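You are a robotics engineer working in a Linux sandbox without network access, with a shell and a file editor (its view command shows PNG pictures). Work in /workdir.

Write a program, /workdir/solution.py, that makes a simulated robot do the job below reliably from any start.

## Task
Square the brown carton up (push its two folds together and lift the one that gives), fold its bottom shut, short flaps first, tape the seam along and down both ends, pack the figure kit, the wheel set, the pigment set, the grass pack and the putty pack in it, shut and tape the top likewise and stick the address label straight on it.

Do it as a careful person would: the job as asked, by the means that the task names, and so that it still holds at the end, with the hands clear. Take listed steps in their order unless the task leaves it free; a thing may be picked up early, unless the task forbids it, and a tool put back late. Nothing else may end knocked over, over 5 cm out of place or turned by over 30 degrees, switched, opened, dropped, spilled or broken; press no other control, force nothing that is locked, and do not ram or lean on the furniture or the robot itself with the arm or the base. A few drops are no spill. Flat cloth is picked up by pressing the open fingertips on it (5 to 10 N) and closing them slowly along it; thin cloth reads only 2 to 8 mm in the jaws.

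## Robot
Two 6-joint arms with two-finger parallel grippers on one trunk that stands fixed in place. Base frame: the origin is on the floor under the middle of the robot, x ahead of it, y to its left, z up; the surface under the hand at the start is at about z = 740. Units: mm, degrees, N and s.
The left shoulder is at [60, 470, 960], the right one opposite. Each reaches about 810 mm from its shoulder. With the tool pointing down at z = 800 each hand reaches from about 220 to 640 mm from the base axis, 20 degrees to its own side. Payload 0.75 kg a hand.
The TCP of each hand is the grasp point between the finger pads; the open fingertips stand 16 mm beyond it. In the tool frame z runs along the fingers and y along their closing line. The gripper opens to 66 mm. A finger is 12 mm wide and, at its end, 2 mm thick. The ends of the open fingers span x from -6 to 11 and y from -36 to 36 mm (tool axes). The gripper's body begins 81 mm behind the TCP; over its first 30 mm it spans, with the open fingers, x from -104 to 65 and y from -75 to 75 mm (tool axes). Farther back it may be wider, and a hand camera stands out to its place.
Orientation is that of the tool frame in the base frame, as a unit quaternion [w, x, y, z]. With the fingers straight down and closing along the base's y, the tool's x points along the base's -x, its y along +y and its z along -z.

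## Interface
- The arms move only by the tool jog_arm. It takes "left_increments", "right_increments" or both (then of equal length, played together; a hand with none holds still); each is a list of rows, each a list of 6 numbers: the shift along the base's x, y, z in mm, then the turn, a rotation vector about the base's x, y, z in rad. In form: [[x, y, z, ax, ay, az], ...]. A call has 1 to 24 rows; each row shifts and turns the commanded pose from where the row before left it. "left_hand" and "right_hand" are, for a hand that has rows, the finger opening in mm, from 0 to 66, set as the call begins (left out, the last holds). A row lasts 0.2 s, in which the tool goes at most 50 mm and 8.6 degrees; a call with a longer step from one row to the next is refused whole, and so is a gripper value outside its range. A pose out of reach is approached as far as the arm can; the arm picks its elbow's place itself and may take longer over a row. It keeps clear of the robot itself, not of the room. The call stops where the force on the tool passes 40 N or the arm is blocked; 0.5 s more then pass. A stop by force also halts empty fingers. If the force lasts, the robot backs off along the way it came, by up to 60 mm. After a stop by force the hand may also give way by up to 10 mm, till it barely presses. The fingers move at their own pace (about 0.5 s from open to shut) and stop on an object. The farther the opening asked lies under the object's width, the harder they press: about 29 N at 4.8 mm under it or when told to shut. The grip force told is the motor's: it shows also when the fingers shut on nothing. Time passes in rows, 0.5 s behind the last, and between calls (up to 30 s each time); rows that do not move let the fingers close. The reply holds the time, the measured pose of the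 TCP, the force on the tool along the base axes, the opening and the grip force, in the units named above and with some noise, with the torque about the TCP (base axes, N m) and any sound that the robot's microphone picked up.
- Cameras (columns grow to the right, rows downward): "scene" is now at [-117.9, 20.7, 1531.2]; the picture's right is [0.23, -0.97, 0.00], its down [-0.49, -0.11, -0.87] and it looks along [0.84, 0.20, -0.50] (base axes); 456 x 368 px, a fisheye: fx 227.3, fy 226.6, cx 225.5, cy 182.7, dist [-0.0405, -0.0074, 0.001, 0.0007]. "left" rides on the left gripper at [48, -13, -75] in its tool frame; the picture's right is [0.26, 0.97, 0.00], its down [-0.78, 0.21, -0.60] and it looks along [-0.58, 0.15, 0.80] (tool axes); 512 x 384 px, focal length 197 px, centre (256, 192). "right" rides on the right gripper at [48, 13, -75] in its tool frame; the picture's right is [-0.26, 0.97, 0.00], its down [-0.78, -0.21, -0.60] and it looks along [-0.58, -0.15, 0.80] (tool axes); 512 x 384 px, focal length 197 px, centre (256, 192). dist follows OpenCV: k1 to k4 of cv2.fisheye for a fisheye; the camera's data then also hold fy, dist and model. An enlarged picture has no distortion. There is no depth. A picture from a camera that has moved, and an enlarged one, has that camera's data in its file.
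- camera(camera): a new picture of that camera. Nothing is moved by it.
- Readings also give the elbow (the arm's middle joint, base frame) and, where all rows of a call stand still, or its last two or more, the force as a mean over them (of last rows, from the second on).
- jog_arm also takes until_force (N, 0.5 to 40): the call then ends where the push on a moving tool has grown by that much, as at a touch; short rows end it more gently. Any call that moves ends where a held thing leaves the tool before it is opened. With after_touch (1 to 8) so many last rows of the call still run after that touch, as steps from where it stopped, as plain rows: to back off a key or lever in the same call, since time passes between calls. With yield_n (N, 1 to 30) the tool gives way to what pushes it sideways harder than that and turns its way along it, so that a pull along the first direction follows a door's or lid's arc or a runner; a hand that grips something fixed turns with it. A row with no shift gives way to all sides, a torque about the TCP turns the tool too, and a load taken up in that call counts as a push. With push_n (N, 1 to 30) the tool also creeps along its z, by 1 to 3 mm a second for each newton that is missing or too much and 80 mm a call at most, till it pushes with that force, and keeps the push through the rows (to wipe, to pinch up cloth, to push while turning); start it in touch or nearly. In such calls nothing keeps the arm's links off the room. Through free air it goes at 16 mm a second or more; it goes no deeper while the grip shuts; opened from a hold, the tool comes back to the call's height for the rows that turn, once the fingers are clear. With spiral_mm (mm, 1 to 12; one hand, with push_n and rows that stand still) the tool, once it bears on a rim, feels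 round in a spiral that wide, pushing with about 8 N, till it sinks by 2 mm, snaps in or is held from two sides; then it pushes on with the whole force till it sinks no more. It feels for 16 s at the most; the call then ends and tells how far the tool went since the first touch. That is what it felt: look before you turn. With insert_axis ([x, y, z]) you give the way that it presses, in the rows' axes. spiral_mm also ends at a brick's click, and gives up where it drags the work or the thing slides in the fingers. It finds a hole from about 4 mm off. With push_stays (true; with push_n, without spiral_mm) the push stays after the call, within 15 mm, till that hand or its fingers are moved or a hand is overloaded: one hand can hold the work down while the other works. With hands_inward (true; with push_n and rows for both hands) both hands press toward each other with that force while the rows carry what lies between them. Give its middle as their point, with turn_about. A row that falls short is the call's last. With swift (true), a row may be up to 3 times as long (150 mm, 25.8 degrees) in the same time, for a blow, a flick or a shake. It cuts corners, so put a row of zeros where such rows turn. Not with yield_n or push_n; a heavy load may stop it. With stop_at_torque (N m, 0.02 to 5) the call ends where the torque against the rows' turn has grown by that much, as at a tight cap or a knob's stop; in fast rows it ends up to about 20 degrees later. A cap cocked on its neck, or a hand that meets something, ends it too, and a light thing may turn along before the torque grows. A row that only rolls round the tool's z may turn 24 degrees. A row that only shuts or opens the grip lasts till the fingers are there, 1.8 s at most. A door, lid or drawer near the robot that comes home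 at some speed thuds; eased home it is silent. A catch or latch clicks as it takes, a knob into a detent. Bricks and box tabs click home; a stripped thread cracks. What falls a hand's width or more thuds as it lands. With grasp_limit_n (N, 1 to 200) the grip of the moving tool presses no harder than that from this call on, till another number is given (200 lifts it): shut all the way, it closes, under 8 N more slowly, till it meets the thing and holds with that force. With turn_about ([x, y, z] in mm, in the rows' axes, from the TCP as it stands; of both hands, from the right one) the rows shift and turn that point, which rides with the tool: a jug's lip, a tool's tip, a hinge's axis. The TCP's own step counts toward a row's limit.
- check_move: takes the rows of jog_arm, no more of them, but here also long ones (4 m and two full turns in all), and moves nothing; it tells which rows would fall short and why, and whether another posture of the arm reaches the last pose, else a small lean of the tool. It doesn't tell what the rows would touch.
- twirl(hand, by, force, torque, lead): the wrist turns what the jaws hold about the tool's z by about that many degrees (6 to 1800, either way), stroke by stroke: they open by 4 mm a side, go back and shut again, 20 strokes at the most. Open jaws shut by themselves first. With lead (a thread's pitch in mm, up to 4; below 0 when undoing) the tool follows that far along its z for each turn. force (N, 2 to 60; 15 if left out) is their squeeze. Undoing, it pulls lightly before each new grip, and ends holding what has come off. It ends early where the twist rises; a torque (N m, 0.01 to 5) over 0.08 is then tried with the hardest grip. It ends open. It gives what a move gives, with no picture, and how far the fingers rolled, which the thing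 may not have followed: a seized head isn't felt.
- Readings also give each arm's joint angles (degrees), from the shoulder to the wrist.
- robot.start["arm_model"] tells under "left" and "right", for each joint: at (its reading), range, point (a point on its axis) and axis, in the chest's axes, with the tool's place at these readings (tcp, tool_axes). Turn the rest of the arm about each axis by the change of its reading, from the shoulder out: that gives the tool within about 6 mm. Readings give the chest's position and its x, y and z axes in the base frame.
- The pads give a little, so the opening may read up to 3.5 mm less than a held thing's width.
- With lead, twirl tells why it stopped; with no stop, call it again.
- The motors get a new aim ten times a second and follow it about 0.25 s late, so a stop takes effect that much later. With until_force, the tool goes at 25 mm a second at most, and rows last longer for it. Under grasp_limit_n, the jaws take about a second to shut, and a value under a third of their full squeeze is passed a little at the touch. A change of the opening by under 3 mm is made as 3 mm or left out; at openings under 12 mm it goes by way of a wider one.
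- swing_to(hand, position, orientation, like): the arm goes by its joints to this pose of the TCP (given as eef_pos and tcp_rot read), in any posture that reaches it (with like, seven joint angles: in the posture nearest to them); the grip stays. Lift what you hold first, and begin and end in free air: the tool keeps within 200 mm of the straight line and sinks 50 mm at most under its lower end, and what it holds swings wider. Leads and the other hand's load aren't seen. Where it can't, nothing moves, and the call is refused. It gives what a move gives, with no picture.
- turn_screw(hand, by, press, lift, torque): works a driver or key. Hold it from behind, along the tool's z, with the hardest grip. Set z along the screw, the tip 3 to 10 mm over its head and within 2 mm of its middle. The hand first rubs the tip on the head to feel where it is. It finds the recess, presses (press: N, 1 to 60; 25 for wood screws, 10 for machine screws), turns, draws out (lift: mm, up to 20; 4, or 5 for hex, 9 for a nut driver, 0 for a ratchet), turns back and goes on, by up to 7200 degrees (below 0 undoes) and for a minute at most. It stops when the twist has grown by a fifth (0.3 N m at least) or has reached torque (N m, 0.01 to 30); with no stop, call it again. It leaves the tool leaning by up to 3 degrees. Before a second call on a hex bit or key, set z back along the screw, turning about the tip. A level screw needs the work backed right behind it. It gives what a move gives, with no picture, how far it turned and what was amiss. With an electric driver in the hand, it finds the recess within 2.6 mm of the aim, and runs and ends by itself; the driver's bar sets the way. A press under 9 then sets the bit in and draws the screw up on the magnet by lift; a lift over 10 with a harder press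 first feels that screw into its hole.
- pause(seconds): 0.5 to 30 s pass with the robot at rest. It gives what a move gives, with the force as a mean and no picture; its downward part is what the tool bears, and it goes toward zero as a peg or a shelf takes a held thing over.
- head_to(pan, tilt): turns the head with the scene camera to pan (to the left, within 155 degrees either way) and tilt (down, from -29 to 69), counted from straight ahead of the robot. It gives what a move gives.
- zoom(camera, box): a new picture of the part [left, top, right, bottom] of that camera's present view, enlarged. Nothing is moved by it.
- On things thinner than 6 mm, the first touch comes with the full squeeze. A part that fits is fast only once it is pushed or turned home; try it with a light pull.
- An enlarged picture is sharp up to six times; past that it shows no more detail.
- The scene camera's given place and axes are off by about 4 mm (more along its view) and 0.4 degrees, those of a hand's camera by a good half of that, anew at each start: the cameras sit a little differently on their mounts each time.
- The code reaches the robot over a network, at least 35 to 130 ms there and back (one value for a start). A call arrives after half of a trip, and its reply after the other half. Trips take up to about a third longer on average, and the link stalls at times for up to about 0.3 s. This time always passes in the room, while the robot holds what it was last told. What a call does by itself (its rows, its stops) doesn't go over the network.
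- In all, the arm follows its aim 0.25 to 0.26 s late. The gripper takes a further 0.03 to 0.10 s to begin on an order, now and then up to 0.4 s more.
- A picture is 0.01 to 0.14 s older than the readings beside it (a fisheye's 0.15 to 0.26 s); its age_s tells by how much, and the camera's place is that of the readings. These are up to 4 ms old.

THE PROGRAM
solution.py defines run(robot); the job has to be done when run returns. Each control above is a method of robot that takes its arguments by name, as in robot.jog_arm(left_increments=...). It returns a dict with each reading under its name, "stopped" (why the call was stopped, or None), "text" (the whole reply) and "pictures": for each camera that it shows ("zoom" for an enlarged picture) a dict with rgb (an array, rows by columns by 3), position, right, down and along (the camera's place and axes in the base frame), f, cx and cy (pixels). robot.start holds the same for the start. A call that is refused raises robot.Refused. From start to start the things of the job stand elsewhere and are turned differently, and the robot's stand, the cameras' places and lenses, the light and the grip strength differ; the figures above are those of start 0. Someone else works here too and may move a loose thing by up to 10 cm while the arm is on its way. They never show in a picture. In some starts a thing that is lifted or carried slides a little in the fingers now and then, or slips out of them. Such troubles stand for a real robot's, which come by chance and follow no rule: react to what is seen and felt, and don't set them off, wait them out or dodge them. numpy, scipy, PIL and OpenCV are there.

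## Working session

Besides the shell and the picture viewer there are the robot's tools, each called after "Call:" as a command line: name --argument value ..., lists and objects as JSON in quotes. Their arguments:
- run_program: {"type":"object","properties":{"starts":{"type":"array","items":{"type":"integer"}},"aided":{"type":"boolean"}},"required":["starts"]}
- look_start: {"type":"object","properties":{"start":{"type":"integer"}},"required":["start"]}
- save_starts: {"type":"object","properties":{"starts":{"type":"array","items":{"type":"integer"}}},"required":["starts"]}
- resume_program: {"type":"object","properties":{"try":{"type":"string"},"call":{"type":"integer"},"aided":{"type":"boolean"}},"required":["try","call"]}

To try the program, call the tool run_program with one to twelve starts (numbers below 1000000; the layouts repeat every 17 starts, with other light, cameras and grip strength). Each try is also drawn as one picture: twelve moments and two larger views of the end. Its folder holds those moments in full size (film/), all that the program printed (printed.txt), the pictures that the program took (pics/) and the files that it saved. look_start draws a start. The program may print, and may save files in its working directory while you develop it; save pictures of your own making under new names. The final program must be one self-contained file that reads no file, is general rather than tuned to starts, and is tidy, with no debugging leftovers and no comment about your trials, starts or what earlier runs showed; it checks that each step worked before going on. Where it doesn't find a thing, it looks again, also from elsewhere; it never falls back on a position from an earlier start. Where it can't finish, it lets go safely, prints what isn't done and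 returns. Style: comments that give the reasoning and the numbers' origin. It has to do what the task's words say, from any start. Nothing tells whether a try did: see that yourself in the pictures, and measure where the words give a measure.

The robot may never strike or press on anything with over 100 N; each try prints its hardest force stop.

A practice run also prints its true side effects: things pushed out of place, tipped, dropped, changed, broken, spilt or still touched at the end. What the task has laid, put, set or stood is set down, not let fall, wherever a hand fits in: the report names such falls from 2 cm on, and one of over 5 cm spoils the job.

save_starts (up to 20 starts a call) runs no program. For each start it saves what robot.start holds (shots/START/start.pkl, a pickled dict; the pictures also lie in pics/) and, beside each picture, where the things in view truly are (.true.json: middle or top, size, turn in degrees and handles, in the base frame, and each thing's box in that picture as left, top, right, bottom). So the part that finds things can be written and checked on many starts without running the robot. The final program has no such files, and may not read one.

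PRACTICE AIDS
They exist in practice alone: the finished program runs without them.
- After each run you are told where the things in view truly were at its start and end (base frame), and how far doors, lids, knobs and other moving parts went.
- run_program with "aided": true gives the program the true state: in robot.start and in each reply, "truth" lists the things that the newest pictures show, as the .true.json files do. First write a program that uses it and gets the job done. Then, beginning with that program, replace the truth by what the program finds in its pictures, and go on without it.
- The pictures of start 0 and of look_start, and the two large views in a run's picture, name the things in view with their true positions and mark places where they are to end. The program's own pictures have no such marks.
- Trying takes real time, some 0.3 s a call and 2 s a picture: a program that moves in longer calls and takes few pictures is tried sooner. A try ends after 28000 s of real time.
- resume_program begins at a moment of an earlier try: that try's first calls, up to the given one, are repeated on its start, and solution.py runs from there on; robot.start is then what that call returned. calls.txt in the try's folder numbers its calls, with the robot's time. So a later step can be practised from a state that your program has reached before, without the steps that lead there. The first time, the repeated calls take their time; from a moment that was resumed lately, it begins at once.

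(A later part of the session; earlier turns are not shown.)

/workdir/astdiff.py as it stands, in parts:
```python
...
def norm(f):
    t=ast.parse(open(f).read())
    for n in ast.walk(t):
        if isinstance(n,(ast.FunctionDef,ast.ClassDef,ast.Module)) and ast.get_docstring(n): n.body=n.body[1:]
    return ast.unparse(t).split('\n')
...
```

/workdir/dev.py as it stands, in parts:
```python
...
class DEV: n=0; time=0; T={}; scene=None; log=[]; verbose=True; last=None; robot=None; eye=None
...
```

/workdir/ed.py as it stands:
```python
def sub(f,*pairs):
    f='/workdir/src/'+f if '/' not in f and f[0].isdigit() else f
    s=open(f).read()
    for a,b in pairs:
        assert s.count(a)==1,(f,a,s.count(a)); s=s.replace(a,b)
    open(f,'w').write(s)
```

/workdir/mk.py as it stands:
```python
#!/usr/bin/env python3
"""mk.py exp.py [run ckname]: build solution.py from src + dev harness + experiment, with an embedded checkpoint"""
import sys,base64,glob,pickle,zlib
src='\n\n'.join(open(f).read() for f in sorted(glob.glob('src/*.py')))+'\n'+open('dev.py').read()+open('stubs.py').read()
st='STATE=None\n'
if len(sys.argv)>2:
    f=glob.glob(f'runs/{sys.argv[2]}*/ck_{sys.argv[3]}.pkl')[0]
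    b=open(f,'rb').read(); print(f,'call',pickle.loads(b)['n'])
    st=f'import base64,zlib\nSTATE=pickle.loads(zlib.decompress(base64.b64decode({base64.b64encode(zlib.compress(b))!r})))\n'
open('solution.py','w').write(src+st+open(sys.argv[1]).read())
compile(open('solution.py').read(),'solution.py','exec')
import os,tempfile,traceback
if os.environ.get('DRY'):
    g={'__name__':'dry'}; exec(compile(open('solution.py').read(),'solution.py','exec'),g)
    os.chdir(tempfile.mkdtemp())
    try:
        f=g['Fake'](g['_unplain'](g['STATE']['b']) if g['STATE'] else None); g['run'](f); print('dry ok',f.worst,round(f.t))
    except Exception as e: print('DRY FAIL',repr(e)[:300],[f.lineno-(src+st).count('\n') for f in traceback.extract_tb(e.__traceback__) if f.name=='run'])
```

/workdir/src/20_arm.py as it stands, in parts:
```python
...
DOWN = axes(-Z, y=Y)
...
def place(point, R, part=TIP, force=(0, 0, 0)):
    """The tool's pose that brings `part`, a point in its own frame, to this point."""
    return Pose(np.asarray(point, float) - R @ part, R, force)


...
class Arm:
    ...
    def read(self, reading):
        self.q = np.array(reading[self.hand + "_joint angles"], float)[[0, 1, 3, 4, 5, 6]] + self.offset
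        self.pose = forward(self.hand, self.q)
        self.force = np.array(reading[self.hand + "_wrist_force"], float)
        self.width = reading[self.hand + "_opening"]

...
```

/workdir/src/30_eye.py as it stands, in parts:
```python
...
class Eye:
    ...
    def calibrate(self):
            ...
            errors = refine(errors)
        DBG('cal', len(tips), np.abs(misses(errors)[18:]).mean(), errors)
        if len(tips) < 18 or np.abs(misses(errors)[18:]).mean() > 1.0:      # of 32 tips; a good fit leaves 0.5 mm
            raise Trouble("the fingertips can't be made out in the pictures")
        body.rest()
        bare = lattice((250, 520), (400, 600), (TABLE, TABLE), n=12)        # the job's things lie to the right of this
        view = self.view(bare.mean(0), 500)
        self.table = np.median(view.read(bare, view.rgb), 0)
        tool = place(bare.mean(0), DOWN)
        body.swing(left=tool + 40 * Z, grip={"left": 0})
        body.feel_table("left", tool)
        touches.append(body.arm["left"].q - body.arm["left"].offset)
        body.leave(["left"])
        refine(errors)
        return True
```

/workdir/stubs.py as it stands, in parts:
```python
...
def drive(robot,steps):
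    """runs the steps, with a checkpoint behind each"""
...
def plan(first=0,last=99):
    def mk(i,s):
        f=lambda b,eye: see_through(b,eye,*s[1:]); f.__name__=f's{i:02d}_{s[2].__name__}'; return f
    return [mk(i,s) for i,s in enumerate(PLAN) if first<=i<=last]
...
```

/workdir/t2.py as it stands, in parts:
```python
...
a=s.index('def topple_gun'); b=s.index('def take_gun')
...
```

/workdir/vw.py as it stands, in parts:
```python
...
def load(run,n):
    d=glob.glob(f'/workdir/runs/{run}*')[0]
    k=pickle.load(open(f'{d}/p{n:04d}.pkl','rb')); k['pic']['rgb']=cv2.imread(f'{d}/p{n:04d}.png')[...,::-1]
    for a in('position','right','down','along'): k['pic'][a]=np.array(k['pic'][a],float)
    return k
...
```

Call:
run_program --starts '[1004,1003,1005,1006,1007]'

```text
start 1004: the program ran to its end; ended at 1687 s after 792 calls; force stops 1, the hardest at 47 N; side effects: none; picture: runs/099_start1004/film.png
truly, at the start (base frame, mm): brown carton middle [296.0, -192.0, 742.0], turned -74.0 degrees; figure kit middle [328.0, 159.0, 753.0], turned 107.0 degrees; brown carton inside top [258.0, -203.0, 819.0], turned -74.0 degrees; wheel set middle [406.0, 25.0, 755.0], turned -173.0 degrees; pigment set middle [435.0, 175.0, 757.0], turned 162.0 degrees; grass pack middle [490.0, 75.0, 752.0], turned -94.0 degrees; putty pack middle [569.0, 68.0, 754.0], turned 56.0 degrees; address label middle [582.0, -83.0, 815.0], turned -117.0 degrees; brown carton back top flap middle [418.0, -313.0, 751.0], turned to 0.0 degrees (shut 90.0, open 0.0); brown carton back wall middle [337.0, -336.0, 751.0], turned to 178.0 degrees (shut 90.0, open 0.0); brown carton left top flap middle [363.0, -136.0, 748.0], turned to 0.0 degrees (shut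 90.0, open 0.0); brown carton front top flap middle [376.0, -169.0, 742.0], turned to -0.0 degrees (shut 90.0, open 0.0); brown carton left wall middle [286.0, -159.0, 748.0], turned to 2.0 degrees (shut 90.0, open 0.0); brown carton back bottom flap middle [257.0, -360.0, 751.0], turned to 0.0 degrees (shut 90.0, open 0.0); brown carton left bottom flap middle [209.0, -181.0, 748.0], turned to 0.0 degrees (shut 90.0, open 0.0); label feeder middle [605.0, -94.0, 777.0], turned -117.0 degrees
truly, at the end (base frame, mm): brown carton middle [419.0, 199.0, 787.0], turned -92.0 degrees; figure kit middle [322.0, 285.0, 760.0], turned 0.0 degrees; brown carton inside top [343.0, 202.0, 748.0], turned -92.0 degrees; wheel set middle [318.0, 115.0, 762.0], turned -2.0 degrees; pigment set middle [320.0, 229.0, 763.0], turned -2.0 degrees; grass pack middle [321.0, 175.0, 758.0], turned 178.0 degrees; putty pack middle [322.0, 184.0, 783.0], turned -1.0 degrees; address label middle [310.0, 202.0, 835.0], turned -2.0 degrees; brown carton left top flap middle [345.0, 275.0, 829.0], turned to 89.9 degrees (shut 90.0, open 0.0); brown carton back top flap middle [304.0, 203.0, 833.0], turned to 90.2 degrees (shut 90.0, open 0.0); brown carton left wall middle [346.0, 313.0, 787.0], turned to 89.9 degrees (shut 90.0, open 0.0); brown carton front top flap middle [381.0, 200.0, 833.0], turned to 90.2 degrees (shut 90.0, open 0.0); brown carton back wall middle [266.0, 204.0, 787.0], turned to 90.1 degrees (shut 90.0, open 0.0); brown carton right top flap middle [341.0, 128.0, 829.0], turned to 89.9 degrees (shut 90.0, open 0.0); red tape gun middle [411.0, -533.0, 769.0], turned 3.0 degrees; brown carton back bottom flap middle [304.0, 203.0, 742.0], turned to 90.0 degrees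 (shut 90.0, open 0.0)
truly, parts that move: brown carton back top flap turns from 90 (shut) to 0 (open) degrees: 0 at the start, -75.3 to 90.3 on the way, 90.2 at the end; brown carton back wall turns from 90 (shut) to 0 (open) degrees: 178 at the start, 47.4 to 178 on the way, 90.1 at the end; brown carton left top flap turns from 90 (shut) to 0 (open) degrees: 0 at the start, 0 to 136.5 on the way, 89.9 at the end; brown carton front top flap turns from 90 (shut) to 0 (open) degrees: -0 at the start, -74.5 to 90.3 on the way, 90.2 at the end; brown carton left wall turns from 90 (shut) to 0 (open) degrees: 2 at the start, 2 to 132.6 on the way, 89.9 at the end; brown carton back bottom flap turns from 90 (shut) to 0 (open) degrees: 0 at the start, 0 to 90.3 on the way, 90 at the end; brown carton left bottom flap turns from 90 (shut) to 0 (open) degrees: 0 at the start, 0 to 137.2 on the way, 89.7 at the end; brown carton front bottom flap turns from 90 (shut) to 0 (open) degrees: -0 at the start, -0 to 90.3 on the way, 90 at the end
The carton is packed, taped and labelled.

start 1003: the program ran to its end; ended at 1687 s after 769 calls; force stops 0; side effects: none; picture: runs/099_start1003/film.png
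truly, at the start (base frame, mm): brown carton middle [365.0, -65.0, 742.0], turned -90.0 degrees; figure kit middle [318.0, 117.0, 753.0], turned 177.0 degrees; brown carton inside top [325.0, -65.0, 818.0], turned -90.0 degrees; wheel set middle [320.0, 228.0, 755.0], turned 90.0 degrees; pigment set middle [486.0, 243.0, 757.0], turned -48.0 degrees; grass pack middle [476.0, 85.0, 752.0], turned -24.0 degrees; putty pack middle [620.0, 138.0, 754.0], turned 61.0 degrees; address label middle [580.0, -10.0, 815.0], turned -90.0 degrees; brown carton back wall middle [365.0, -215.0, 751.0], turned to 178.0 degrees (shut 90.0, open 0.0); brown carton back bottom flap middle [281.0, -215.0, 751.0], turned to 0.0 degrees (shut 90.0, open 0.0); brown carton front bottom flap middle [281.0, -65.0, 742.0], turned to 0.0 degrees (shut 90.0, open 0.0); brown carton left bottom flap middle [285.0, -30.0, 748.0], turned to 0.0 degrees (shut 90.0, open 0.0); brown carton left wall middle [365.0, -30.0, 748.0], turned to 2.0 degrees (shut 90.0, open 0.0); brown carton back top flap middle [449.0, -215.0, 751.0], turned to 0.0 degrees (shut 90.0, open 0.0); brown carton front top flap middle [449.0, -65.0, 742.0], turned to 0.0 degrees (shut 90.0, open 0.0); brown carton left top flap middle [445.0, -30.0, 748.0], turned to 0.0 degrees (shut 90.0, open 0.0)
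truly, at the end (base frame, mm): brown carton middle [420.0, 202.0, 787.0], turned -92.0 degrees; figure kit middle [325.0, 283.0, 760.0], turned 1.0 degrees; brown carton inside top [344.0, 204.0, 748.0], turned -92.0 degrees; wheel set middle [318.0, 117.0, 762.0], turned -2.0 degrees; pigment set middle [320.0, 230.0, 763.0], turned -179.0 degrees; grass pack middle [325.0, 177.0, 758.0], turned 179.0 degrees; putty pack middle [321.0, 188.0, 783.0], turned -1.0 degrees; address label middle [312.0, 203.0, 835.0], turned -2.0 degrees; brown carton left top flap middle [346.0, 278.0, 829.0], turned to 90.0 degrees (shut 90.0, open 0.0); brown carton back top flap middle [305.0, 205.0, 833.0], turned to 90.3 degrees (shut 90.0, open 0.0); brown carton left wall middle [347.0, 316.0, 787.0], turned to 89.9 degrees (shut 90.0, open 0.0); brown carton front top flap middle [382.0, 203.0, 833.0], turned to 90.2 degrees (shut 90.0, open 0.0); red tape gun middle [391.0, -436.0, 769.0], turned -9.0 degrees; brown carton back wall middle [267.0, 206.0, 787.0], turned to 90.1 degrees (shut 90.0, open 0.0); brown carton right top flap middle [341.0, 130.0, 829.0], turned to 90.0 degrees (shut 90.0, open 0.0); brown carton left bottom flap middle [346.0, 278.0, 745.0], turned to 89.7 degrees (shut 90.0, open 0.0)
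truly, parts that move: brown carton back wall turns from 90 (shut) to 0 (open) degrees: 178 at the start, 47.5 to 178 on the way, 90.1 at the end; brown carton back bottom flap turns from 90 (shut) to 0 (open) degrees: 0 at the start, 0 to 90.3 on the way, 90 at the end; brown carton front bottom flap turns from 90 (shut) to 0 (open) degrees: 0 at the start, 0 to 90.3 on the way, 90 at the end; brown carton left bottom flap turns from 90 (shut) to 0 (open) degrees: 0 at the start, 0 to 137.3 on the way, 89.7 at the end; brown carton left wall turns from 90 (shut) to 0 (open) degrees: 2 at the start, 2 to 132.5 on the way, 89.9 at the end; brown carton back top flap turns from 90 (shut) to 0 (open) degrees: 0 at the start, -78.5 to 90.3 on the way, 90.3 at the end; brown carton front top flap turns from 90 (shut) to 0 (open) degrees: 0 at the start, -76.7 to 90.3 on the way, 90.2 at the end; brown carton left top flap turns from 90 (shut) to 0 (open) degrees: 0 at the start, 0 to 136.6 on the way, 90 at the end
The carton is packed, taped and labelled.

start 1005: the program ran to its end; ended at 1710 s after 781 calls; force stops 0; side effects: none; picture: runs/099_start1005/film.png
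truly, at the start (base frame, mm): brown carton middle [418.0, -118.0, 742.0], turned -89.0 degrees; figure kit middle [249.0, 28.0, 753.0], turned -97.0 degrees; brown carton inside top [379.0, -119.0, 818.0], turned -89.0 degrees; wheel set middle [261.0, 178.0, 755.0], turned 179.0 degrees; pigment set middle [478.0, 79.0, 757.0], turned -35.0 degrees; grass pack middle [377.0, 104.0, 752.0], turned -131.0 degrees; putty pack middle [573.0, 128.0, 754.0], turned -58.0 degrees; address label middle [575.0, -58.0, 815.0], turned -94.0 degrees; brown carton back bottom flap middle [336.0, -269.0, 751.0], turned to 0.0 degrees (shut 90.0, open 0.0); brown carton back wall middle [420.0, -268.0, 751.0], turned to 178.0 degrees (shut 90.0, open 0.0); brown carton front bottom flap middle [335.0, -119.0, 742.0], turned to 0.0 degrees (shut 90.0, open 0.0); brown carton left bottom flap middle [338.0, -84.0, 748.0], turned to 0.0 degrees (shut 90.0, open 0.0); brown carton left wall middle [418.0, -83.0, 748.0], turned to 2.0 degrees (shut 90.0, open 0.0); brown carton back top flap middle [504.0, -267.0, 751.0], turned to 0.0 degrees (shut 90.0, open 0.0); brown carton front top flap middle [502.0, -117.0, 742.0], turned to 0.0 degrees (shut 90.0, open 0.0); brown carton left top flap middle [498.0, -82.0, 748.0], turned to 0.0 degrees (shut 90.0, open 0.0)
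truly, at the end (base frame, mm): brown carton middle [420.0, 207.0, 787.0], turned -90.0 degrees; figure kit middle [326.0, 290.0, 760.0], turned -178.0 degrees; brown carton inside top [343.0, 207.0, 748.0], turned -90.0 degrees; wheel set middle [321.0, 120.0, 762.0], turned 178.0 degrees; pigment set middle [324.0, 233.0, 763.0], turned -178.0 degrees; grass pack middle [324.0, 179.0, 758.0], turned 179.0 degrees; putty pack middle [325.0, 194.0, 782.0], turned -179.0 degrees; address label middle [309.0, 207.0, 835.0], turned 0.0 degrees; brown carton left top flap middle [343.0, 281.0, 829.0], turned to 90.0 degrees (shut 90.0, open 0.0); brown carton back top flap middle [304.0, 207.0, 833.0], turned to 90.3 degrees (shut 90.0, open 0.0); brown carton left wall middle [344.0, 319.0, 787.0], turned to 89.8 degrees (shut 90.0, open 0.0); brown carton front top flap middle [382.0, 207.0, 833.0], turned to 90.2 degrees (shut 90.0, open 0.0); brown carton back wall middle [266.0, 208.0, 787.0], turned to 90.2 degrees (shut 90.0, open 0.0); brown carton right top flap middle [343.0, 134.0, 829.0], turned to 90.0 degrees (shut 90.0, open 0.0); red tape gun middle [413.0, -465.0, 769.0], turned -9.0 degrees; brown carton left bottom flap middle [343.0, 281.0, 745.0], turned to 89.7 degrees (shut 90.0, open 0.0)
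truly, parts that move: brown carton back bottom flap turns from 90 (shut) to 0 (open) degrees: 0 at the start, 0 to 90.3 on the way, 90 at the end; brown carton back wall turns from 90 (shut) to 0 (open) degrees: 178 at the start, 47.9 to 178 on the way, 90.2 at the end; brown carton front bottom flap turns from 90 (shut) to 0 (open) degrees: 0 at the start, 0 to 90.3 on the way, 90 at the end; brown carton left bottom flap turns from 90 (shut) to 0 (open) degrees: 0 at the start, 0 to 137.1 on the way, 89.7 at the end; brown carton left wall turns from 90 (shut) to 0 (open) degrees: 2 at the start, 2 to 132.1 on the way, 89.8 at the end; brown carton back top flap turns from 90 (shut) to 0 (open) degrees: 0 at the start, -73.2 to 90.3 on the way, 90.3 at the end; brown carton front top flap turns from 90 (shut) to 0 (open) degrees: 0 at the start, -72.8 to 90.3 on the way, 90.2 at the end; brown carton left top flap turns from 90 (shut) to 0 (open) degrees: 0 at the start, 0 to 136.5 on the way, 90 at the end
The carton is packed, taped and labelled.

start 1006: the program ran to its end; ended at 1768 s after 778 calls; force stops 0; side effects: none; picture: runs/099_start1006/film.png
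truly, at the start (base frame, mm): brown carton middle [318.0, -208.0, 742.0], turned -73.0 degrees; figure kit middle [243.0, -14.0, 753.0], turned -87.0 degrees; brown carton inside top [280.0, -219.0, 818.0], turned -73.0 degrees; wheel set middle [332.0, 34.0, 755.0], turned -87.0 degrees; pigment set middle [432.0, 53.0, 757.0], turned -138.0 degrees; grass pack middle [325.0, 122.0, 752.0], turned -43.0 degrees; putty pack middle [542.0, 16.0, 754.0], turned -139.0 degrees; address label middle [568.0, -120.0, 815.0], turned -108.0 degrees; brown carton back wall middle [361.0, -351.0, 751.0], turned to 178.0 degrees (shut 90.0, open 0.0); brown carton back top flap middle [441.0, -327.0, 751.0], turned to 0.0 degrees (shut 90.0, open 0.0); brown carton left wall middle [308.0, -174.0, 748.0], turned to 2.0 degrees (shut 90.0, open 0.0); brown carton back bottom flap middle [280.0, -375.0, 751.0], turned to 0.0 degrees (shut 90.0, open 0.0); brown carton front top flap middle [398.0, -184.0, 742.0], turned to 0.0 degrees (shut 90.0, open 0.0); brown carton left top flap middle [384.0, -151.0, 748.0], turned to 0.0 degrees (shut 90.0, open 0.0); brown carton front bottom flap middle [237.0, -232.0, 742.0], turned to 0.0 degrees (shut 90.0, open 0.0); brown carton left bottom flap middle [231.0, -197.0, 748.0], turned to 0.0 degrees (shut 90.0, open 0.0)
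truly, at the end (base frame, mm): brown carton middle [423.0, 205.0, 787.0], turned -91.0 degrees; figure kit middle [328.0, 289.0, 760.0], turned 180.0 degrees; brown carton inside top [346.0, 206.0, 748.0], turned -91.0 degrees; wheel set middle [328.0, 118.0, 762.0], turned 179.0 degrees; pigment set middle [324.0, 233.0, 763.0], turned -177.0 degrees; grass pack middle [327.0, 179.0, 758.0], turned 180.0 degrees; putty pack middle [327.0, 193.0, 782.0], turned -1.0 degrees; address label middle [311.0, 205.0, 835.0], turned -1.0 degrees; brown carton left top flap middle [347.0, 279.0, 829.0], turned to 89.9 degrees (shut 90.0, open 0.0); brown carton back top flap middle [307.0, 206.0, 833.0], turned to 90.2 degrees (shut 90.0, open 0.0); brown carton left wall middle [347.0, 317.0, 787.0], turned to 89.9 degrees (shut 90.0, open 0.0); brown carton front top flap middle [385.0, 205.0, 833.0], turned to 90.2 degrees (shut 90.0, open 0.0); brown carton back wall middle [269.0, 206.0, 787.0], turned to 90.1 degrees (shut 90.0, open 0.0); brown carton right top flap middle [345.0, 132.0, 829.0], turned to 89.9 degrees (shut 90.0, open 0.0); red tape gun middle [343.0, -548.0, 769.0], turned -9.0 degrees; brown carton back bottom flap middle [307.0, 206.0, 742.0], turned to 90.0 degrees (shut 90.0, open 0.0)
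truly, parts that move: brown carton back wall turns from 90 (shut) to 0 (open) degrees: 178 at the start, 47.5 to 178 on the way, 90.1 at the end; brown carton back top flap turns from 90 (shut) to 0 (open) degrees: 0 at the start, -71.3 to 90.3 on the way, 90.2 at the end; brown carton left wall turns from 90 (shut) to 0 (open) degrees: 2 at the start, 2 to 132.5 on the way, 89.9 at the end; brown carton back bottom flap turns from 90 (shut) to 0 (open) degrees: 0 at the start, 0 to 90.3 on the way, 90 at the end; brown carton front top flap turns from 90 (shut) to 0 (open) degrees: 0 at the start, -72.4 to 90.3 on the way, 90.2 at the end; brown carton left top flap turns from 90 (shut) to 0 (open) degrees: 0 at the start, 0 to 136.5 on the way, 89.9 at the end; brown carton front bottom flap turns from 90 (shut) to 0 (open) degrees: 0 at the start, 0 to 90.3 on the way, 90 at the end; brown carton left bottom flap turns from 90 (shut) to 0 (open) degrees: 0 at the start, 0 to 136.9 on the way, 89.7 at the end
The carton is packed, taped and labelled.

start 1007: the program ran to its end; ended at 1706 s after 771 calls; force stops 0; side effects: none; picture: runs/099_start1007/film.png
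truly, at the start (base frame, mm): brown carton middle [365.0, -115.0, 742.0], turned -90.0 degrees; figure kit middle [270.0, 82.0, 753.0], turned -90.0 degrees; brown carton inside top [325.0, -115.0, 818.0], turned -90.0 degrees; wheel set middle [349.0, 150.0, 755.0], turned -156.0 degrees; pigment set middle [540.0, -181.0, 757.0], turned 63.0 degrees; grass pack middle [538.0, 175.0, 752.0], turned -6.0 degrees; putty pack middle [584.0, 51.0, 754.0], turned 12.0 degrees; address label middle [580.0, -60.0, 815.0], turned -90.0 degrees; brown carton back wall middle [365.0, -265.0, 751.0], turned to 178.0 degrees (shut 90.0, open 0.0); brown carton left wall middle [365.0, -80.0, 748.0], turned to 2.0 degrees (shut 90.0, open 0.0); brown carton back top flap middle [449.0, -265.0, 751.0], turned to 0.0 degrees (shut 90.0, open 0.0); brown carton front top flap middle [449.0, -115.0, 742.0], turned to 0.0 degrees (shut 90.0, open 0.0); brown carton back bottom flap middle [281.0, -265.0, 751.0], turned to 0.0 degrees (shut 90.0, open 0.0); brown carton left top flap middle [445.0, -80.0, 748.0], turned to 0.0 degrees (shut 90.0, open 0.0); brown carton front bottom flap middle [281.0, -115.0, 742.0], turned to 0.0 degrees (shut 90.0, open 0.0); brown carton left bottom flap middle [285.0, -80.0, 748.0], turned to 0.0 degrees (shut 90.0, open 0.0)
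truly, at the end (base frame, mm): brown carton middle [420.0, 205.0, 787.0], turned -91.0 degrees; figure kit middle [323.0, 283.0, 760.0], turned 177.0 degrees; brown carton inside top [343.0, 206.0, 748.0], turned -91.0 degrees; wheel set middle [327.0, 118.0, 762.0], turned -1.0 degrees; grass pack middle [322.0, 177.0, 758.0], turned 177.0 degrees; putty pack middle [325.0, 194.0, 782.0], turned 180.0 degrees; address label middle [312.0, 205.0, 835.0], turned -1.0 degrees; brown carton left top flap middle [344.0, 280.0, 829.0], turned to 89.9 degrees (shut 90.0, open 0.0); brown carton back top flap middle [304.0, 206.0, 833.0], turned to 90.2 degrees (shut 90.0, open 0.0); brown carton left wall middle [345.0, 318.0, 787.0], turned to 89.8 degrees (shut 90.0, open 0.0); brown carton front top flap middle [382.0, 205.0, 833.0], turned to 90.2 degrees (shut 90.0, open 0.0); brown carton back wall middle [266.0, 207.0, 787.0], turned to 90.2 degrees (shut 90.0, open 0.0); brown carton right top flap middle [342.0, 132.0, 829.0], turned to 89.9 degrees (shut 90.0, open 0.0); red tape gun middle [391.0, -488.0, 769.0], turned -9.0 degrees; brown carton left bottom flap middle [344.0, 280.0, 745.0], turned to 89.7 degrees (shut 90.0, open 0.0); brown carton back bottom flap middle [304.0, 206.0, 742.0], turned to 90.0 degrees (shut 90.0, open 0.0)
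truly, parts that move: brown carton back wall turns from 90 (shut) to 0 (open) degrees: 178 at the start, 46.6 to 178 on the way, 90.2 at the end; brown carton left wall turns from 90 (shut) to 0 (open) degrees: 2 at the start, 2 to 133.4 on the way, 89.8 at the end; brown carton back top flap turns from 90 (shut) to 0 (open) degrees: 0 at the start, -73.1 to 90.3 on the way, 90.2 at the end; brown carton front top flap turns from 90 (shut) to 0 (open) degrees: 0 at the start, -74.2 to 90.3 on the way, 90.2 at the end; brown carton back bottom flap turns from 90 (shut) to 0 (open) degrees: 0 at the start, 0 to 90.3 on the way, 90 at the end; brown carton left top flap turns from 90 (shut) to 0 (open) degrees: 0 at the start, 0 to 136.5 on the way, 89.9 at the end; brown carton front bottom flap turns from 90 (shut) to 0 (open) degrees: 0 at the start, 0 to 90.3 on the way, 90 at the end; brown carton left bottom flap turns from 90 (shut) to 0 (open) degrees: 0 at the start, 0 to 137.3 on the way, 89.7 at the end
The carton is packed, taped and labelled.
```

```bash
cd /workdir; r=runs/099_start1004; ls $r; ls $r/pics | sed 's/.*_//' | sort | uniq -c; grep -v -E "zoom$|pause$|jog_arm$" $r/calls.txt | cut -c1-200 | head -20; head -3 $r/calls.txt; ls $r/pics | grep right.png; cat $r/pics/$(ls $r/pics | grep zoom.json | tail -1) | head -c 600
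```

```text
calls.txt
film
film.png
pics
printed.txt
solution.py
      1 left.json
      1 left.png
      5 right.json
      5 right.png
      2 scene.json
      2 scene.png
    203 zoom.json
    203 zoom.png
1 1.2 s head_to
2 1.2 s camera
325 682.5 s camera
411 863.6 s camera
655 1393.7 s camera
740 1570.3 s camera
1 1.2 s head_to
2 1.2 s camera
3 3.9 s jog_arm
000_right.png
369_right.png
460_right.png
713_right.png
800_right.png
{"position": [-137.5, 0.1, 1490.8], "right": [0.0002, -1.0, 0.0], "down": [-0.8486, -0.0002, -0.529], "along": [0.529, 0.0001, -0.8486], "f": 1111.6, "cx": 536.8, "cy": 284.4, "age_s": 0.178}
```

```bash
cd /workdir; cat > judge.py <<'E'
"""judge.py run: per start one row: bottom seam, its two walls, packed carton, top's two walls, end"""
import sys,glob,cv2,numpy as np
rows=[]
for r in sorted(glob.glob(f'/workdir/runs/{sys.argv[1]}_start*')):
    if len(sys.argv)>2 and r.split('start')[1] not in sys.argv[2:]: continue
    C=[l.split() for l in open(r+'/calls.txt')]; C=[(int(c[0]),float(c[1]),c[3]) for c in C]
    Z=sorted(glob.glob(r+'/pics/*_zoom.png'),key=lambda f:int(f.split('/')[-1].split('_')[0])); H=sorted(glob.glob(r+'/pics/*_right.png'),key=lambda f:int(f.split('/')[-1].split('_')[0]))[1:]
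    zi=np.cumsum([c[2]=='zoom' for c in C])-1
    cams=[i for i,c in enumerate(C) if c[2]=='camera'][1:]
    longs=[i for i in range(1,len(C)) if C[i][2]=='pause' and C[i][1]-C[i-1][1]>24]
    marks=sorted([(i,'cam') for i in cams]+[(i,'hold') for i in longs]+[(len(C)-1,'end')]); last=0; o=[]
    for i,k in marks: o.append(f'{k}+{i-last}'); last=i
    print(r.split('/')[-1],' '.join(o),open(r+'/printed.txt').read().strip()[:200])
    def z(i): return cv2.resize(cv2.imread(Z[i])[40:-40,40:-40],(180,180),interpolation=cv2.INTER_AREA)
    def h(k): return cv2.resize(cv2.imread(H[k])[0:300,106:406],(180,180),interpolation=cv2.INTER_AREA)
    ims=[]
    try:
        ims+=[z(zi[cams[1]]),h(0),h(1)]
        ims+=[z(zi[next(i for i in longs if i>cams[1])]-2)]
        ims+=[h(-2),h(-1)]
    except Exception as e: print('  incomplete',repr(e))
    ims+=[z(len(Z)-1)]
    while len(ims)<7: ims.append(0*ims[0])
    row=np.hstack(ims); cv2.putText(row,r.split('start')[1],(2,14),0,.5,(255,255,255),1); rows.append(row)
cv2.imwrite('/workdir/v/a.png',np.vstack(rows))
E
python3 judge.py 099
```

```text
099_start1003 hold+191 hold+30 hold+18 cam+62 cam+86 hold+166 hold+14 cam+62 cam+86 end+53 The carton is packed, taped and labelled.
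099_start1004 hold+214 hold+30 hold+18 cam+62 cam+86 hold+166 hold+16 cam+62 cam+85 end+52 The carton is packed, taped and labelled.
099_start1005 hold+187 hold+30 hold+18 cam+62 cam+86 hold+166 hold+16 cam+76 cam+86 end+53 The carton is packed, taped and labelled.
099_start1006 hold+203 hold+30 hold+18 cam+62 cam+85 hold+166 hold+14 cam+62 cam+85 end+52 The carton is packed, taped and labelled.
099_start1007 hold+193 hold+30 hold+18 cam+62 cam+86 hold+166 hold+14 cam+62 cam+86 end+53 The carton is packed, taped and labelled.
```

View /workdir/v/a.png

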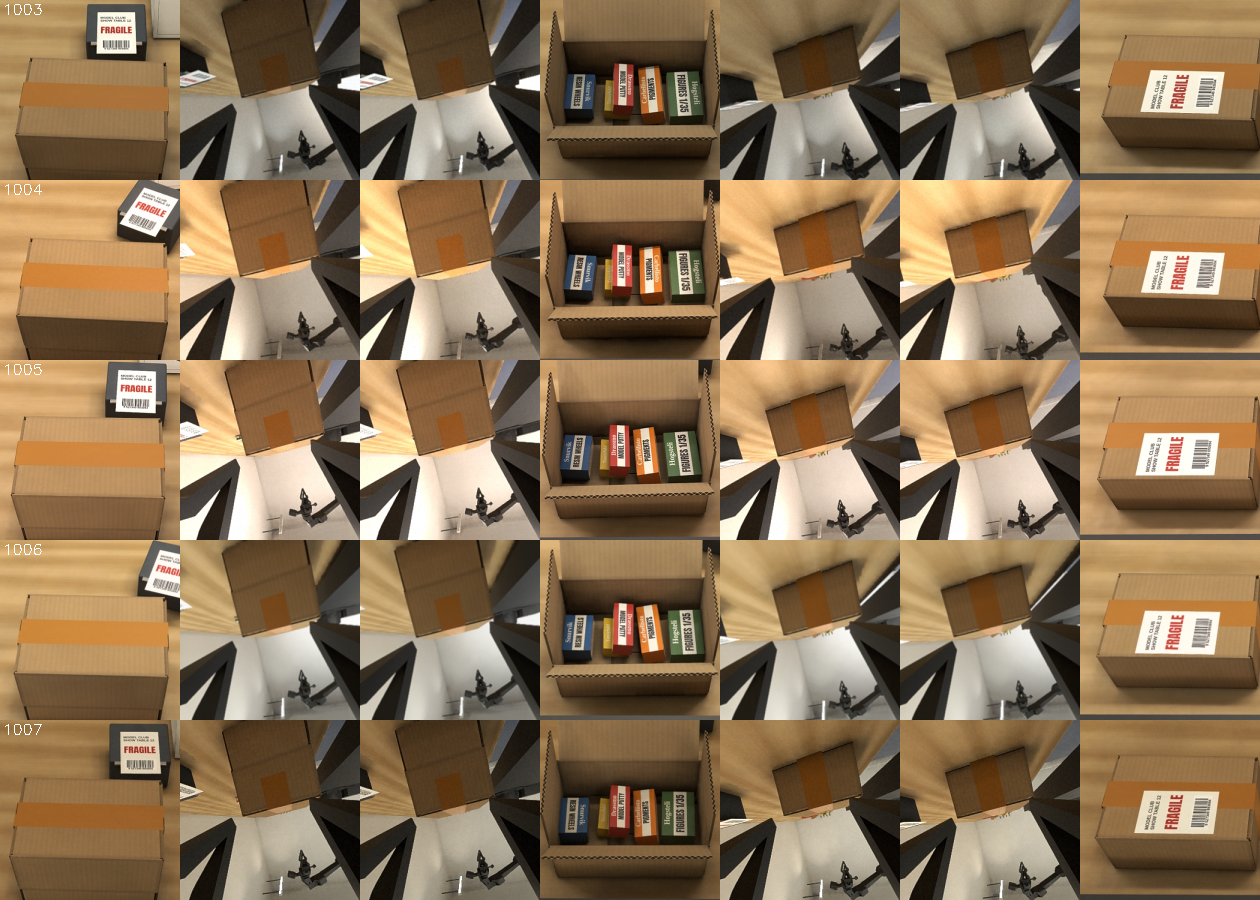

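View /workdir/runs/099_start1004/film.png

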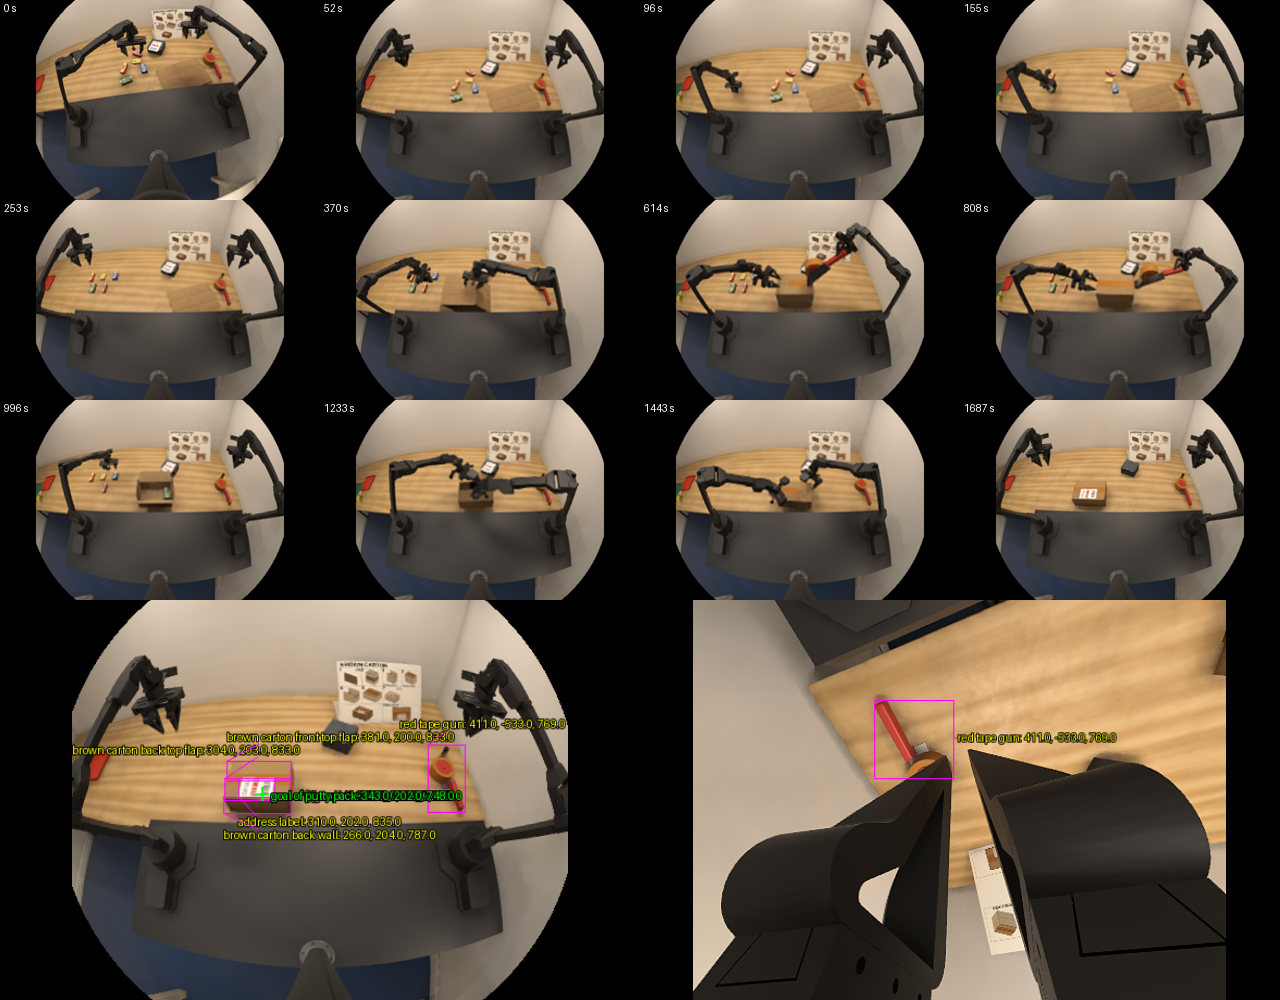

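```bash
cd /workdir; cp solution.py v/final1.py; cat > e2.py <<'E'
def run(robot):
    DEV.verbose=False
    drive(robot,plan(0,2))
E
python3 mk.py e2.py; awk '$1>36 && $1<216 {printf "%s%s ", substr($4,1,1), ($4=="zoom"?"":"")}' runs/099_start1004/calls.txt | tr -d ' '; echo; awk '$1>36 && $1<195 {printf "%s", substr($4,1,1)}' runs/099_start1003/calls.txt
```

```text
zjjjjjjjpzzjpzzjpzzjpzzjpzzjpzzjpzzjpzzjpzjjjjpzzzzjpzjpzjjjjjjjjjpzzzjpzjpzjjjjjjjjjpzzzjpzjpzjjjjjjjjjjpzzzjpzjpzjjjjjjjjjjpzzzjpzjpzjjjjjjjjjpzzzzjjpzjjjjjpzzjjpzjjjjjjjjjjjjjp
zjjjjpzzzzjpzjpzjjjjjjjjjpzzzjpzjpzjjjjjjjjjpzzzjpzjpzjjjjjjjjjjpzzzjpzjpzjjjjjjjjpzzzjpzjpzjjjjjjjjjpzzzjpzjpzjjjjjjjjjjpzzzzjjpzjjjjjpzzjjpzjjjjjjjjjjjjjpjj
```

Call:
run_program --starts '[1004]' --aided true

```text
start 1004: the program ran to its end; ended at 361 s after 195 calls; force stops 0; side effects: none; picture: runs/100_start1004/film.png
truly, at the start (base frame, mm): brown carton middle [296.0, -192.0, 742.0], turned -74.0 degrees; figure kit middle [328.0, 159.0, 753.0], turned 107.0 degrees; brown carton inside top [258.0, -203.0, 819.0], turned -74.0 degrees; wheel set middle [406.0, 25.0, 755.0], turned -173.0 degrees; pigment set middle [435.0, 175.0, 757.0], turned 162.0 degrees; grass pack middle [490.0, 75.0, 752.0], turned -94.0 degrees; putty pack middle [569.0, 68.0, 754.0], turned 56.0 degrees; address label middle [582.0, -83.0, 815.0], turned -117.0 degrees; brown carton back top flap middle [418.0, -313.0, 751.0], turned to 0.0 degrees (shut 90.0, open 0.0); brown carton back wall middle [337.0, -336.0, 751.0], turned to 178.0 degrees (shut 90.0, open 0.0); brown carton left top flap middle [363.0, -136.0, 748.0], turned to 0.0 degrees (shut 90.0, open 0.0); brown carton front top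 flap middle [376.0, -169.0, 742.0], turned to -0.0 degrees (shut 90.0, open 0.0); brown carton left wall middle [286.0, -159.0, 748.0], turned to 2.0 degrees (shut 90.0, open 0.0); brown carton back bottom flap middle [257.0, -360.0, 751.0], turned to 0.0 degrees (shut 90.0, open 0.0); brown carton left bottom flap middle [209.0, -181.0, 748.0], turned to 0.0 degrees (shut 90.0, open 0.0); label feeder middle [605.0, -94.0, 777.0], turned -117.0 degrees
truly, at the end (base frame, mm): brown carton middle [332.0, 21.0, 742.0], turned -91.0 degrees; figure kit middle [423.0, 557.0, 753.0], turned -180.0 degrees; brown carton inside top [292.0, 21.0, 818.0], turned -91.0 degrees; wheel set middle [543.0, 366.0, 755.0], turned -180.0 degrees; pigment set middle [544.0, 605.0, 757.0], turned 180.0 degrees; grass pack middle [541.0, 486.0, 752.0], turned 0.0 degrees; putty pack middle [421.0, 436.0, 754.0], turned 177.0 degrees; address label middle [582.0, -83.0, 815.0], turned -117.0 degrees; brown carton left bottom flap middle [254.0, 133.0, 819.0], turned to 0.0 degrees (shut 90.0, open 0.0); brown carton left wall middle [334.0, 132.0, 819.0], turned to 89.5 degrees (shut 90.0, open 0.0); red tape gun middle [411.0, -526.0, 769.0], turned 1.0 degrees; brown carton left top flap middle [414.0, 130.0, 819.0], turned to 0.0 degrees (shut 90.0, open 0.0); brown carton back bottom flap middle [248.0, 21.0, 895.0], turned to 0.0 degrees (shut 90.0, open 0.0); brown carton back wall middle [332.0, 19.0, 895.0], turned to 90.5 degrees (shut 90.0, open 0.0); brown carton right bottom flap middle [250.0, -90.0, 818.0], turned to -0.0 degrees (shut 90.0, open 0.0); brown carton right wall middle [330.0, -92.0, 819.0], turned to 89.5 degrees (shut 90.0, open 0.0)
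truly, parts that move: brown carton back top flap turns from 90 (shut) to 0 (open) degrees: 0 at the start, 0 to 0 on the way, 0 at the end; brown carton back wall turns from 90 (shut) to 0 (open) degrees: 178 at the start, 47.2 to 178 on the way, 90.5 at the end; brown carton left top flap turns from 90 (shut) to 0 (open) degrees: 0 at the start, 0 to 0 on the way, 0 at the end; brown carton front top flap turns from 90 (shut) to 0 (open) degrees: -0 at the start, -0 to -0 on the way, 0 at the end; brown carton left wall turns from 90 (shut) to 0 (open) degrees: 2 at the start, 2 to 132.8 on the way, 89.5 at the end; brown carton back bottom flap turns from 90 (shut) to 0 (open) degrees: 0 at the start, 0 to 0 on the way, 0 at the end; brown carton left bottom flap turns from 90 (shut) to 0 (open) degrees: 0 at the start, 0 to 0 on the way, 0 at the end; brown carton front bottom flap turns from 90 (shut) to 0 (open) degrees: -0 at the start, -0 to -0 on the way, 0 at the end
```

```bash
cd /workdir; sed -n 37,46p runs/099_start1004/calls.txt | tr '\n' ';'; echo; sed -n 37,43p runs/100_start1004/calls.txt | tr '\n' ';'; echo; sed -n 14,47p dev.py | cut -c1-230; grep -h " cal " runs/09[56]*/log.txt runs/100*/log.txt | cut -c1-40 | awk '{printf "%s ", $3}'
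```

```text
37 38.4 s zoom;38 42.0 s jog_arm;39 45.8 s jog_arm;40 47.2 s jog_arm;41 48.3 s jog_arm;42 49.7 s jog_arm;43 52.2 s jog_arm;44 54.8 s jog_arm;45 55.9 s pause;46 55.9 s zoom;
37 38.0 s zoom;38 41.6 s jog_arm;39 45.1 s jog_arm;40 46.7 s jog_arm;41 49.2 s jog_arm;42 50.7 s pause;43 50.8 s zoom;
def P(*a):
    with open('log.txt','a') as f: print(DEV.n,*a,file=f)
_call=Body.call
def call(s,tool,**kw):
    r=_call(s,tool,**kw); DEV.n+=1; DEV.last=r
    for t in r.get('truth') or []: DEV.T[t['name']]=dict(t,n=DEV.n)
    DEV.time=r.get('time',DEV.time)
    if 'scene' in (r.get('pictures') or {}): DEV.scene={k:v for k,v in r['pictures']['scene'].items() if k!='rgb'}
    if tool=='jog_arm':
        with open('tr.pkl','ab') as f: pickle.dump(dict(n=DEV.n,stopped=r['stopped'],**{h:dict(sent=(a.sent.p,a.sent.R),q=a.q,pose=(a.pose.p,a.pose.R),F=a.force,drag=a.drag,trim=a.trim,goal=(a.goal.p,a.goal.R,a.goal.force),w=a.wid
    if tool not in('camera','zoom'):
        extra=[l for l in r['text'].split('\n') if not l.startswith(('left_','right_','time','chest','head','stops so far')) and not (l.startswith(('left joints allow','right joints allow')))]
        if extra: P('   >>',' | '.join(extra)[:220])
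    else:
        pic=r['pictures'].get('zoom') or r['pictures'].get(kw['camera'])
        pickle.dump(dict(pic=dict(pic,rgb=None),truth=r.get('truth') or [],table=DEV.eye and DEV.eye.table,arms={h:(a.pose.p,a.pose.R,a.q,a.width) for h,a in s.arm.items()},kw=kw,mount=DEV.eye and (DEV.eye.mount.p,DEV.eye.mount.R)
        cv2.imwrite(f'p{DEV.n:04d}.png',pic['rgb'][...,::-1])
    return r
Body.call=call
def show(s,h):
    a=s.arm[h]; e=a.held_back()
    P(h[0],a.pose.p.round().astype(int),'e',e[:3],e[3:].round().astype(int),'F',a.force.round().astype(int),'o',a.width,'q',a.q.round().astype(int))
_move=Body.move
def move(s,left=None,right=None,**kw):
    ok=_move(s,left,right,**kw)
    if DEV.verbose:
        for h,w in zip(HANDS,(left,right)):
            if w is not None: show(s,h)
    return ok
Body.move=move
_grip=Body.grip
def grip(s,hand,opening,**kw):
    w=_grip(s,hand,opening,**kw); DEV.verbose and P(hand[0],'grip',opening,'->',w); return w
Body.grip=grip
30 -1.8498226190286005 32 -0.0031735349591599515 31 2.122494122432272 30 -0.2888807805329634 31 1.9080142083626015 29 1.870960443134436 31 1.5516793852464161 32 -0.9394960431112622 27 
```

```bash
cd /workdir; python3 - <<'E'
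import pickle,glob,numpy as np
np.set_printoptions(precision=1,suppress=True,linewidth=200)
def tr(r):
    f=open(r+'/tr.pkl','rb'); o={}
    try:
        while 1: d=pickle.load(f); o[d['n']]=d
    except EOFError: return o
for r in sorted(glob.glob('runs/09[2356]_*')+glob.glob('runs/100*')):
    T=tr(r)
    if 40 not in T: continue
    a,b=T[39]['left'],T[40]['left']
    print(r[5:],'F',a['F'][2],b['F'][2],'z read-goal %.1f'%(b['pose'][0][2]-b['goal'][0][2]),'hover err %.1f'%(a['pose'][0][2]-a['goal'][0][2]),'sent-read %.1f'%(b['sent'][0][2]-b['pose'][0][2]))
E
grep -A1 " cal " runs/100*/log.txt | cut -c1-200
```

```text
092_start2 F 29.1 -7.2 z read-goal -2.3 hover err 5.4 sent-read 11.7
092_start3 F 30.9 -6.8 z read-goal -0.5 hover err 5.8 sent-read 8.7
092_start5 F 27.5 -6.3 z read-goal -0.9 hover err 2.4 sent-read 12.7
093_start6 F 24.5 -7.6 z read-goal -1.9 hover err 3.2 sent-read 11.7
093_start7 F 24.4 -7.1 z read-goal -3.1 hover err 2.2 sent-read 14.1
093_start8 F 23.9 -6.9 z read-goal -1.8 hover err 1.8 sent-read 15.2
093_start9 F 28.6 -5.9 z read-goal -0.8 hover err 4.8 sent-read 10.5
095_start10 F 18.8 -6.0 z read-goal 0.6 hover err 1.2 sent-read 13.0
095_start11 F 28.5 -6.0 z read-goal -0.8 hover err 3.0 sent-read 11.8
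095_start12 F 32.0 -7.0 z read-goal 1.8 hover err 5.1 sent-read 8.0
095_start13 F 24.7 -6.2 z read-goal -0.9 hover err 2.7 sent-read 12.9
096_start14 F 30.2 -7.0 z read-goal -0.6 hover err 4.9 sent-read 10.1
096_start15 F 33.2 -6.9 z read-goal -1.2 hover err 4.9 sent-read 9.1
096_start16 F 26.7 -7.2 z read-goal -0.7 hover err 4.6 sent-read 10.7
096_start8 F 20.8 -6.4 z read-goal -0.8 hover err 2.1 sent-read 13.5
100_start1004 F 37.2 -7.0 z read-goal 0.0 hover err 7.2 sent-read 6.6
34    cal 27 0.6032471898478624 [ 0.  -0.6 -0.2 -1.4 -0.1 -1.8  1.  -0.6  0.1 -1.  -3.3 -5.1  1.  -2.4 -3.6  0.1 -0.2 -0.5]
41 CK s00_calibrate t=49
```

```bash
cd /workdir; cat > fmax.py <<'E'
import pickle,glob,re,sys,collections,numpy as np
np.set_printoptions(precision=0,suppress=True,linewidth=200)
def tr(r):
    f=open(r+'/tr.pkl','rb'); o={}
    try:
        while 1: d=pickle.load(f); o[d['n']]=d
    except EOFError: return o
S=collections.defaultdict(list)
for r in sorted(sum((glob.glob('runs/'+p+'_*') for p in sys.argv[1:]),[])):
    T=tr(r); cks=[(int(m[1]),m[2]) for m in re.finditer(r'^(\d+) CK (s\d\d\w+)',open(r+'/log.txt').read(),re.M)]; lo=0
    for hi,name in cks:
        for h in('left','right'):
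            v=[(np.linalg.norm(T[n][h]['F']),n-lo) for n in T if lo<n<=hi]
            if v: S[name,h[0]].append(max(v))
        lo=hi
for k,v in sorted(S.items()):
    f=np.array([x[0] for x in v])
    if f.max()>22: print(k,'median %.0f max %.0f'%(np.median(f),f.max()),'at +',[x[1] for x in sorted(v)[-3:]])
E
python3 fmax.py '09[2356]' 100
```

```text
('s00_calibrate', 'l') median 29 max 38 at + [39, 39, 39]
('s02_square_up', 'l') median 21 max 30 at + [32, 45, 33]
('s02_square_up', 'r') median 24 max 32 at + [19, 19, 19]
('s04_fold_flaps', 'l') median 21 max 22 at + [20, 20, 20]
('s05_tape_right_half', 'l') median 18 max 23 at + [19, 19, 23]
('s05_tape_right_half', 'r') median 20 max 23 at + [50, 50, 4]
('s06_turn_across', 'r') median 24 max 27 at + [11, 11, 11]
('s07_turn_along', 'l') median 23 max 25 at + [3, 3, 3]
('s08_tape_right_half', 'l') median 20 max 25 at + [41, 19, 24]
('s08_tape_right_half', 'r') median 19 max 24 at + [20, 50, 66]
('s13_tape_right_half', 'l') median 18 max 23 at + [33, 25, 34]
('s13_tape_right_half', 'r') median 17 max 24 at + [50, 64, 64]
('s16_tape_right_half', 'l') median 24 max 29 at + [19, 20, 25]
('s16_tape_right_half', 'r') median 16 max 23 at + [50, 50, 50]
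('s18_stick_label', 'l') median 20 max 25 at + [23, 29, 29]
```

```bash
cd /workdir; python3 - <<'E'
exec(open('ed.py').read())
sub('30_eye.py',('''        tool = place(bare.mean(0), DOWN)
''','''        tool = place(bare[-1], DOWN)        # 480 mm out the arm yields 1 mm a newton, so the touch stays light
'''))
E
cat > e2.py <<'E'
def run(robot):
    DEV.verbose=False
    drive(robot,plan(0,2))
E
python3 mk.py e2.py
```

```text
(no output)
```

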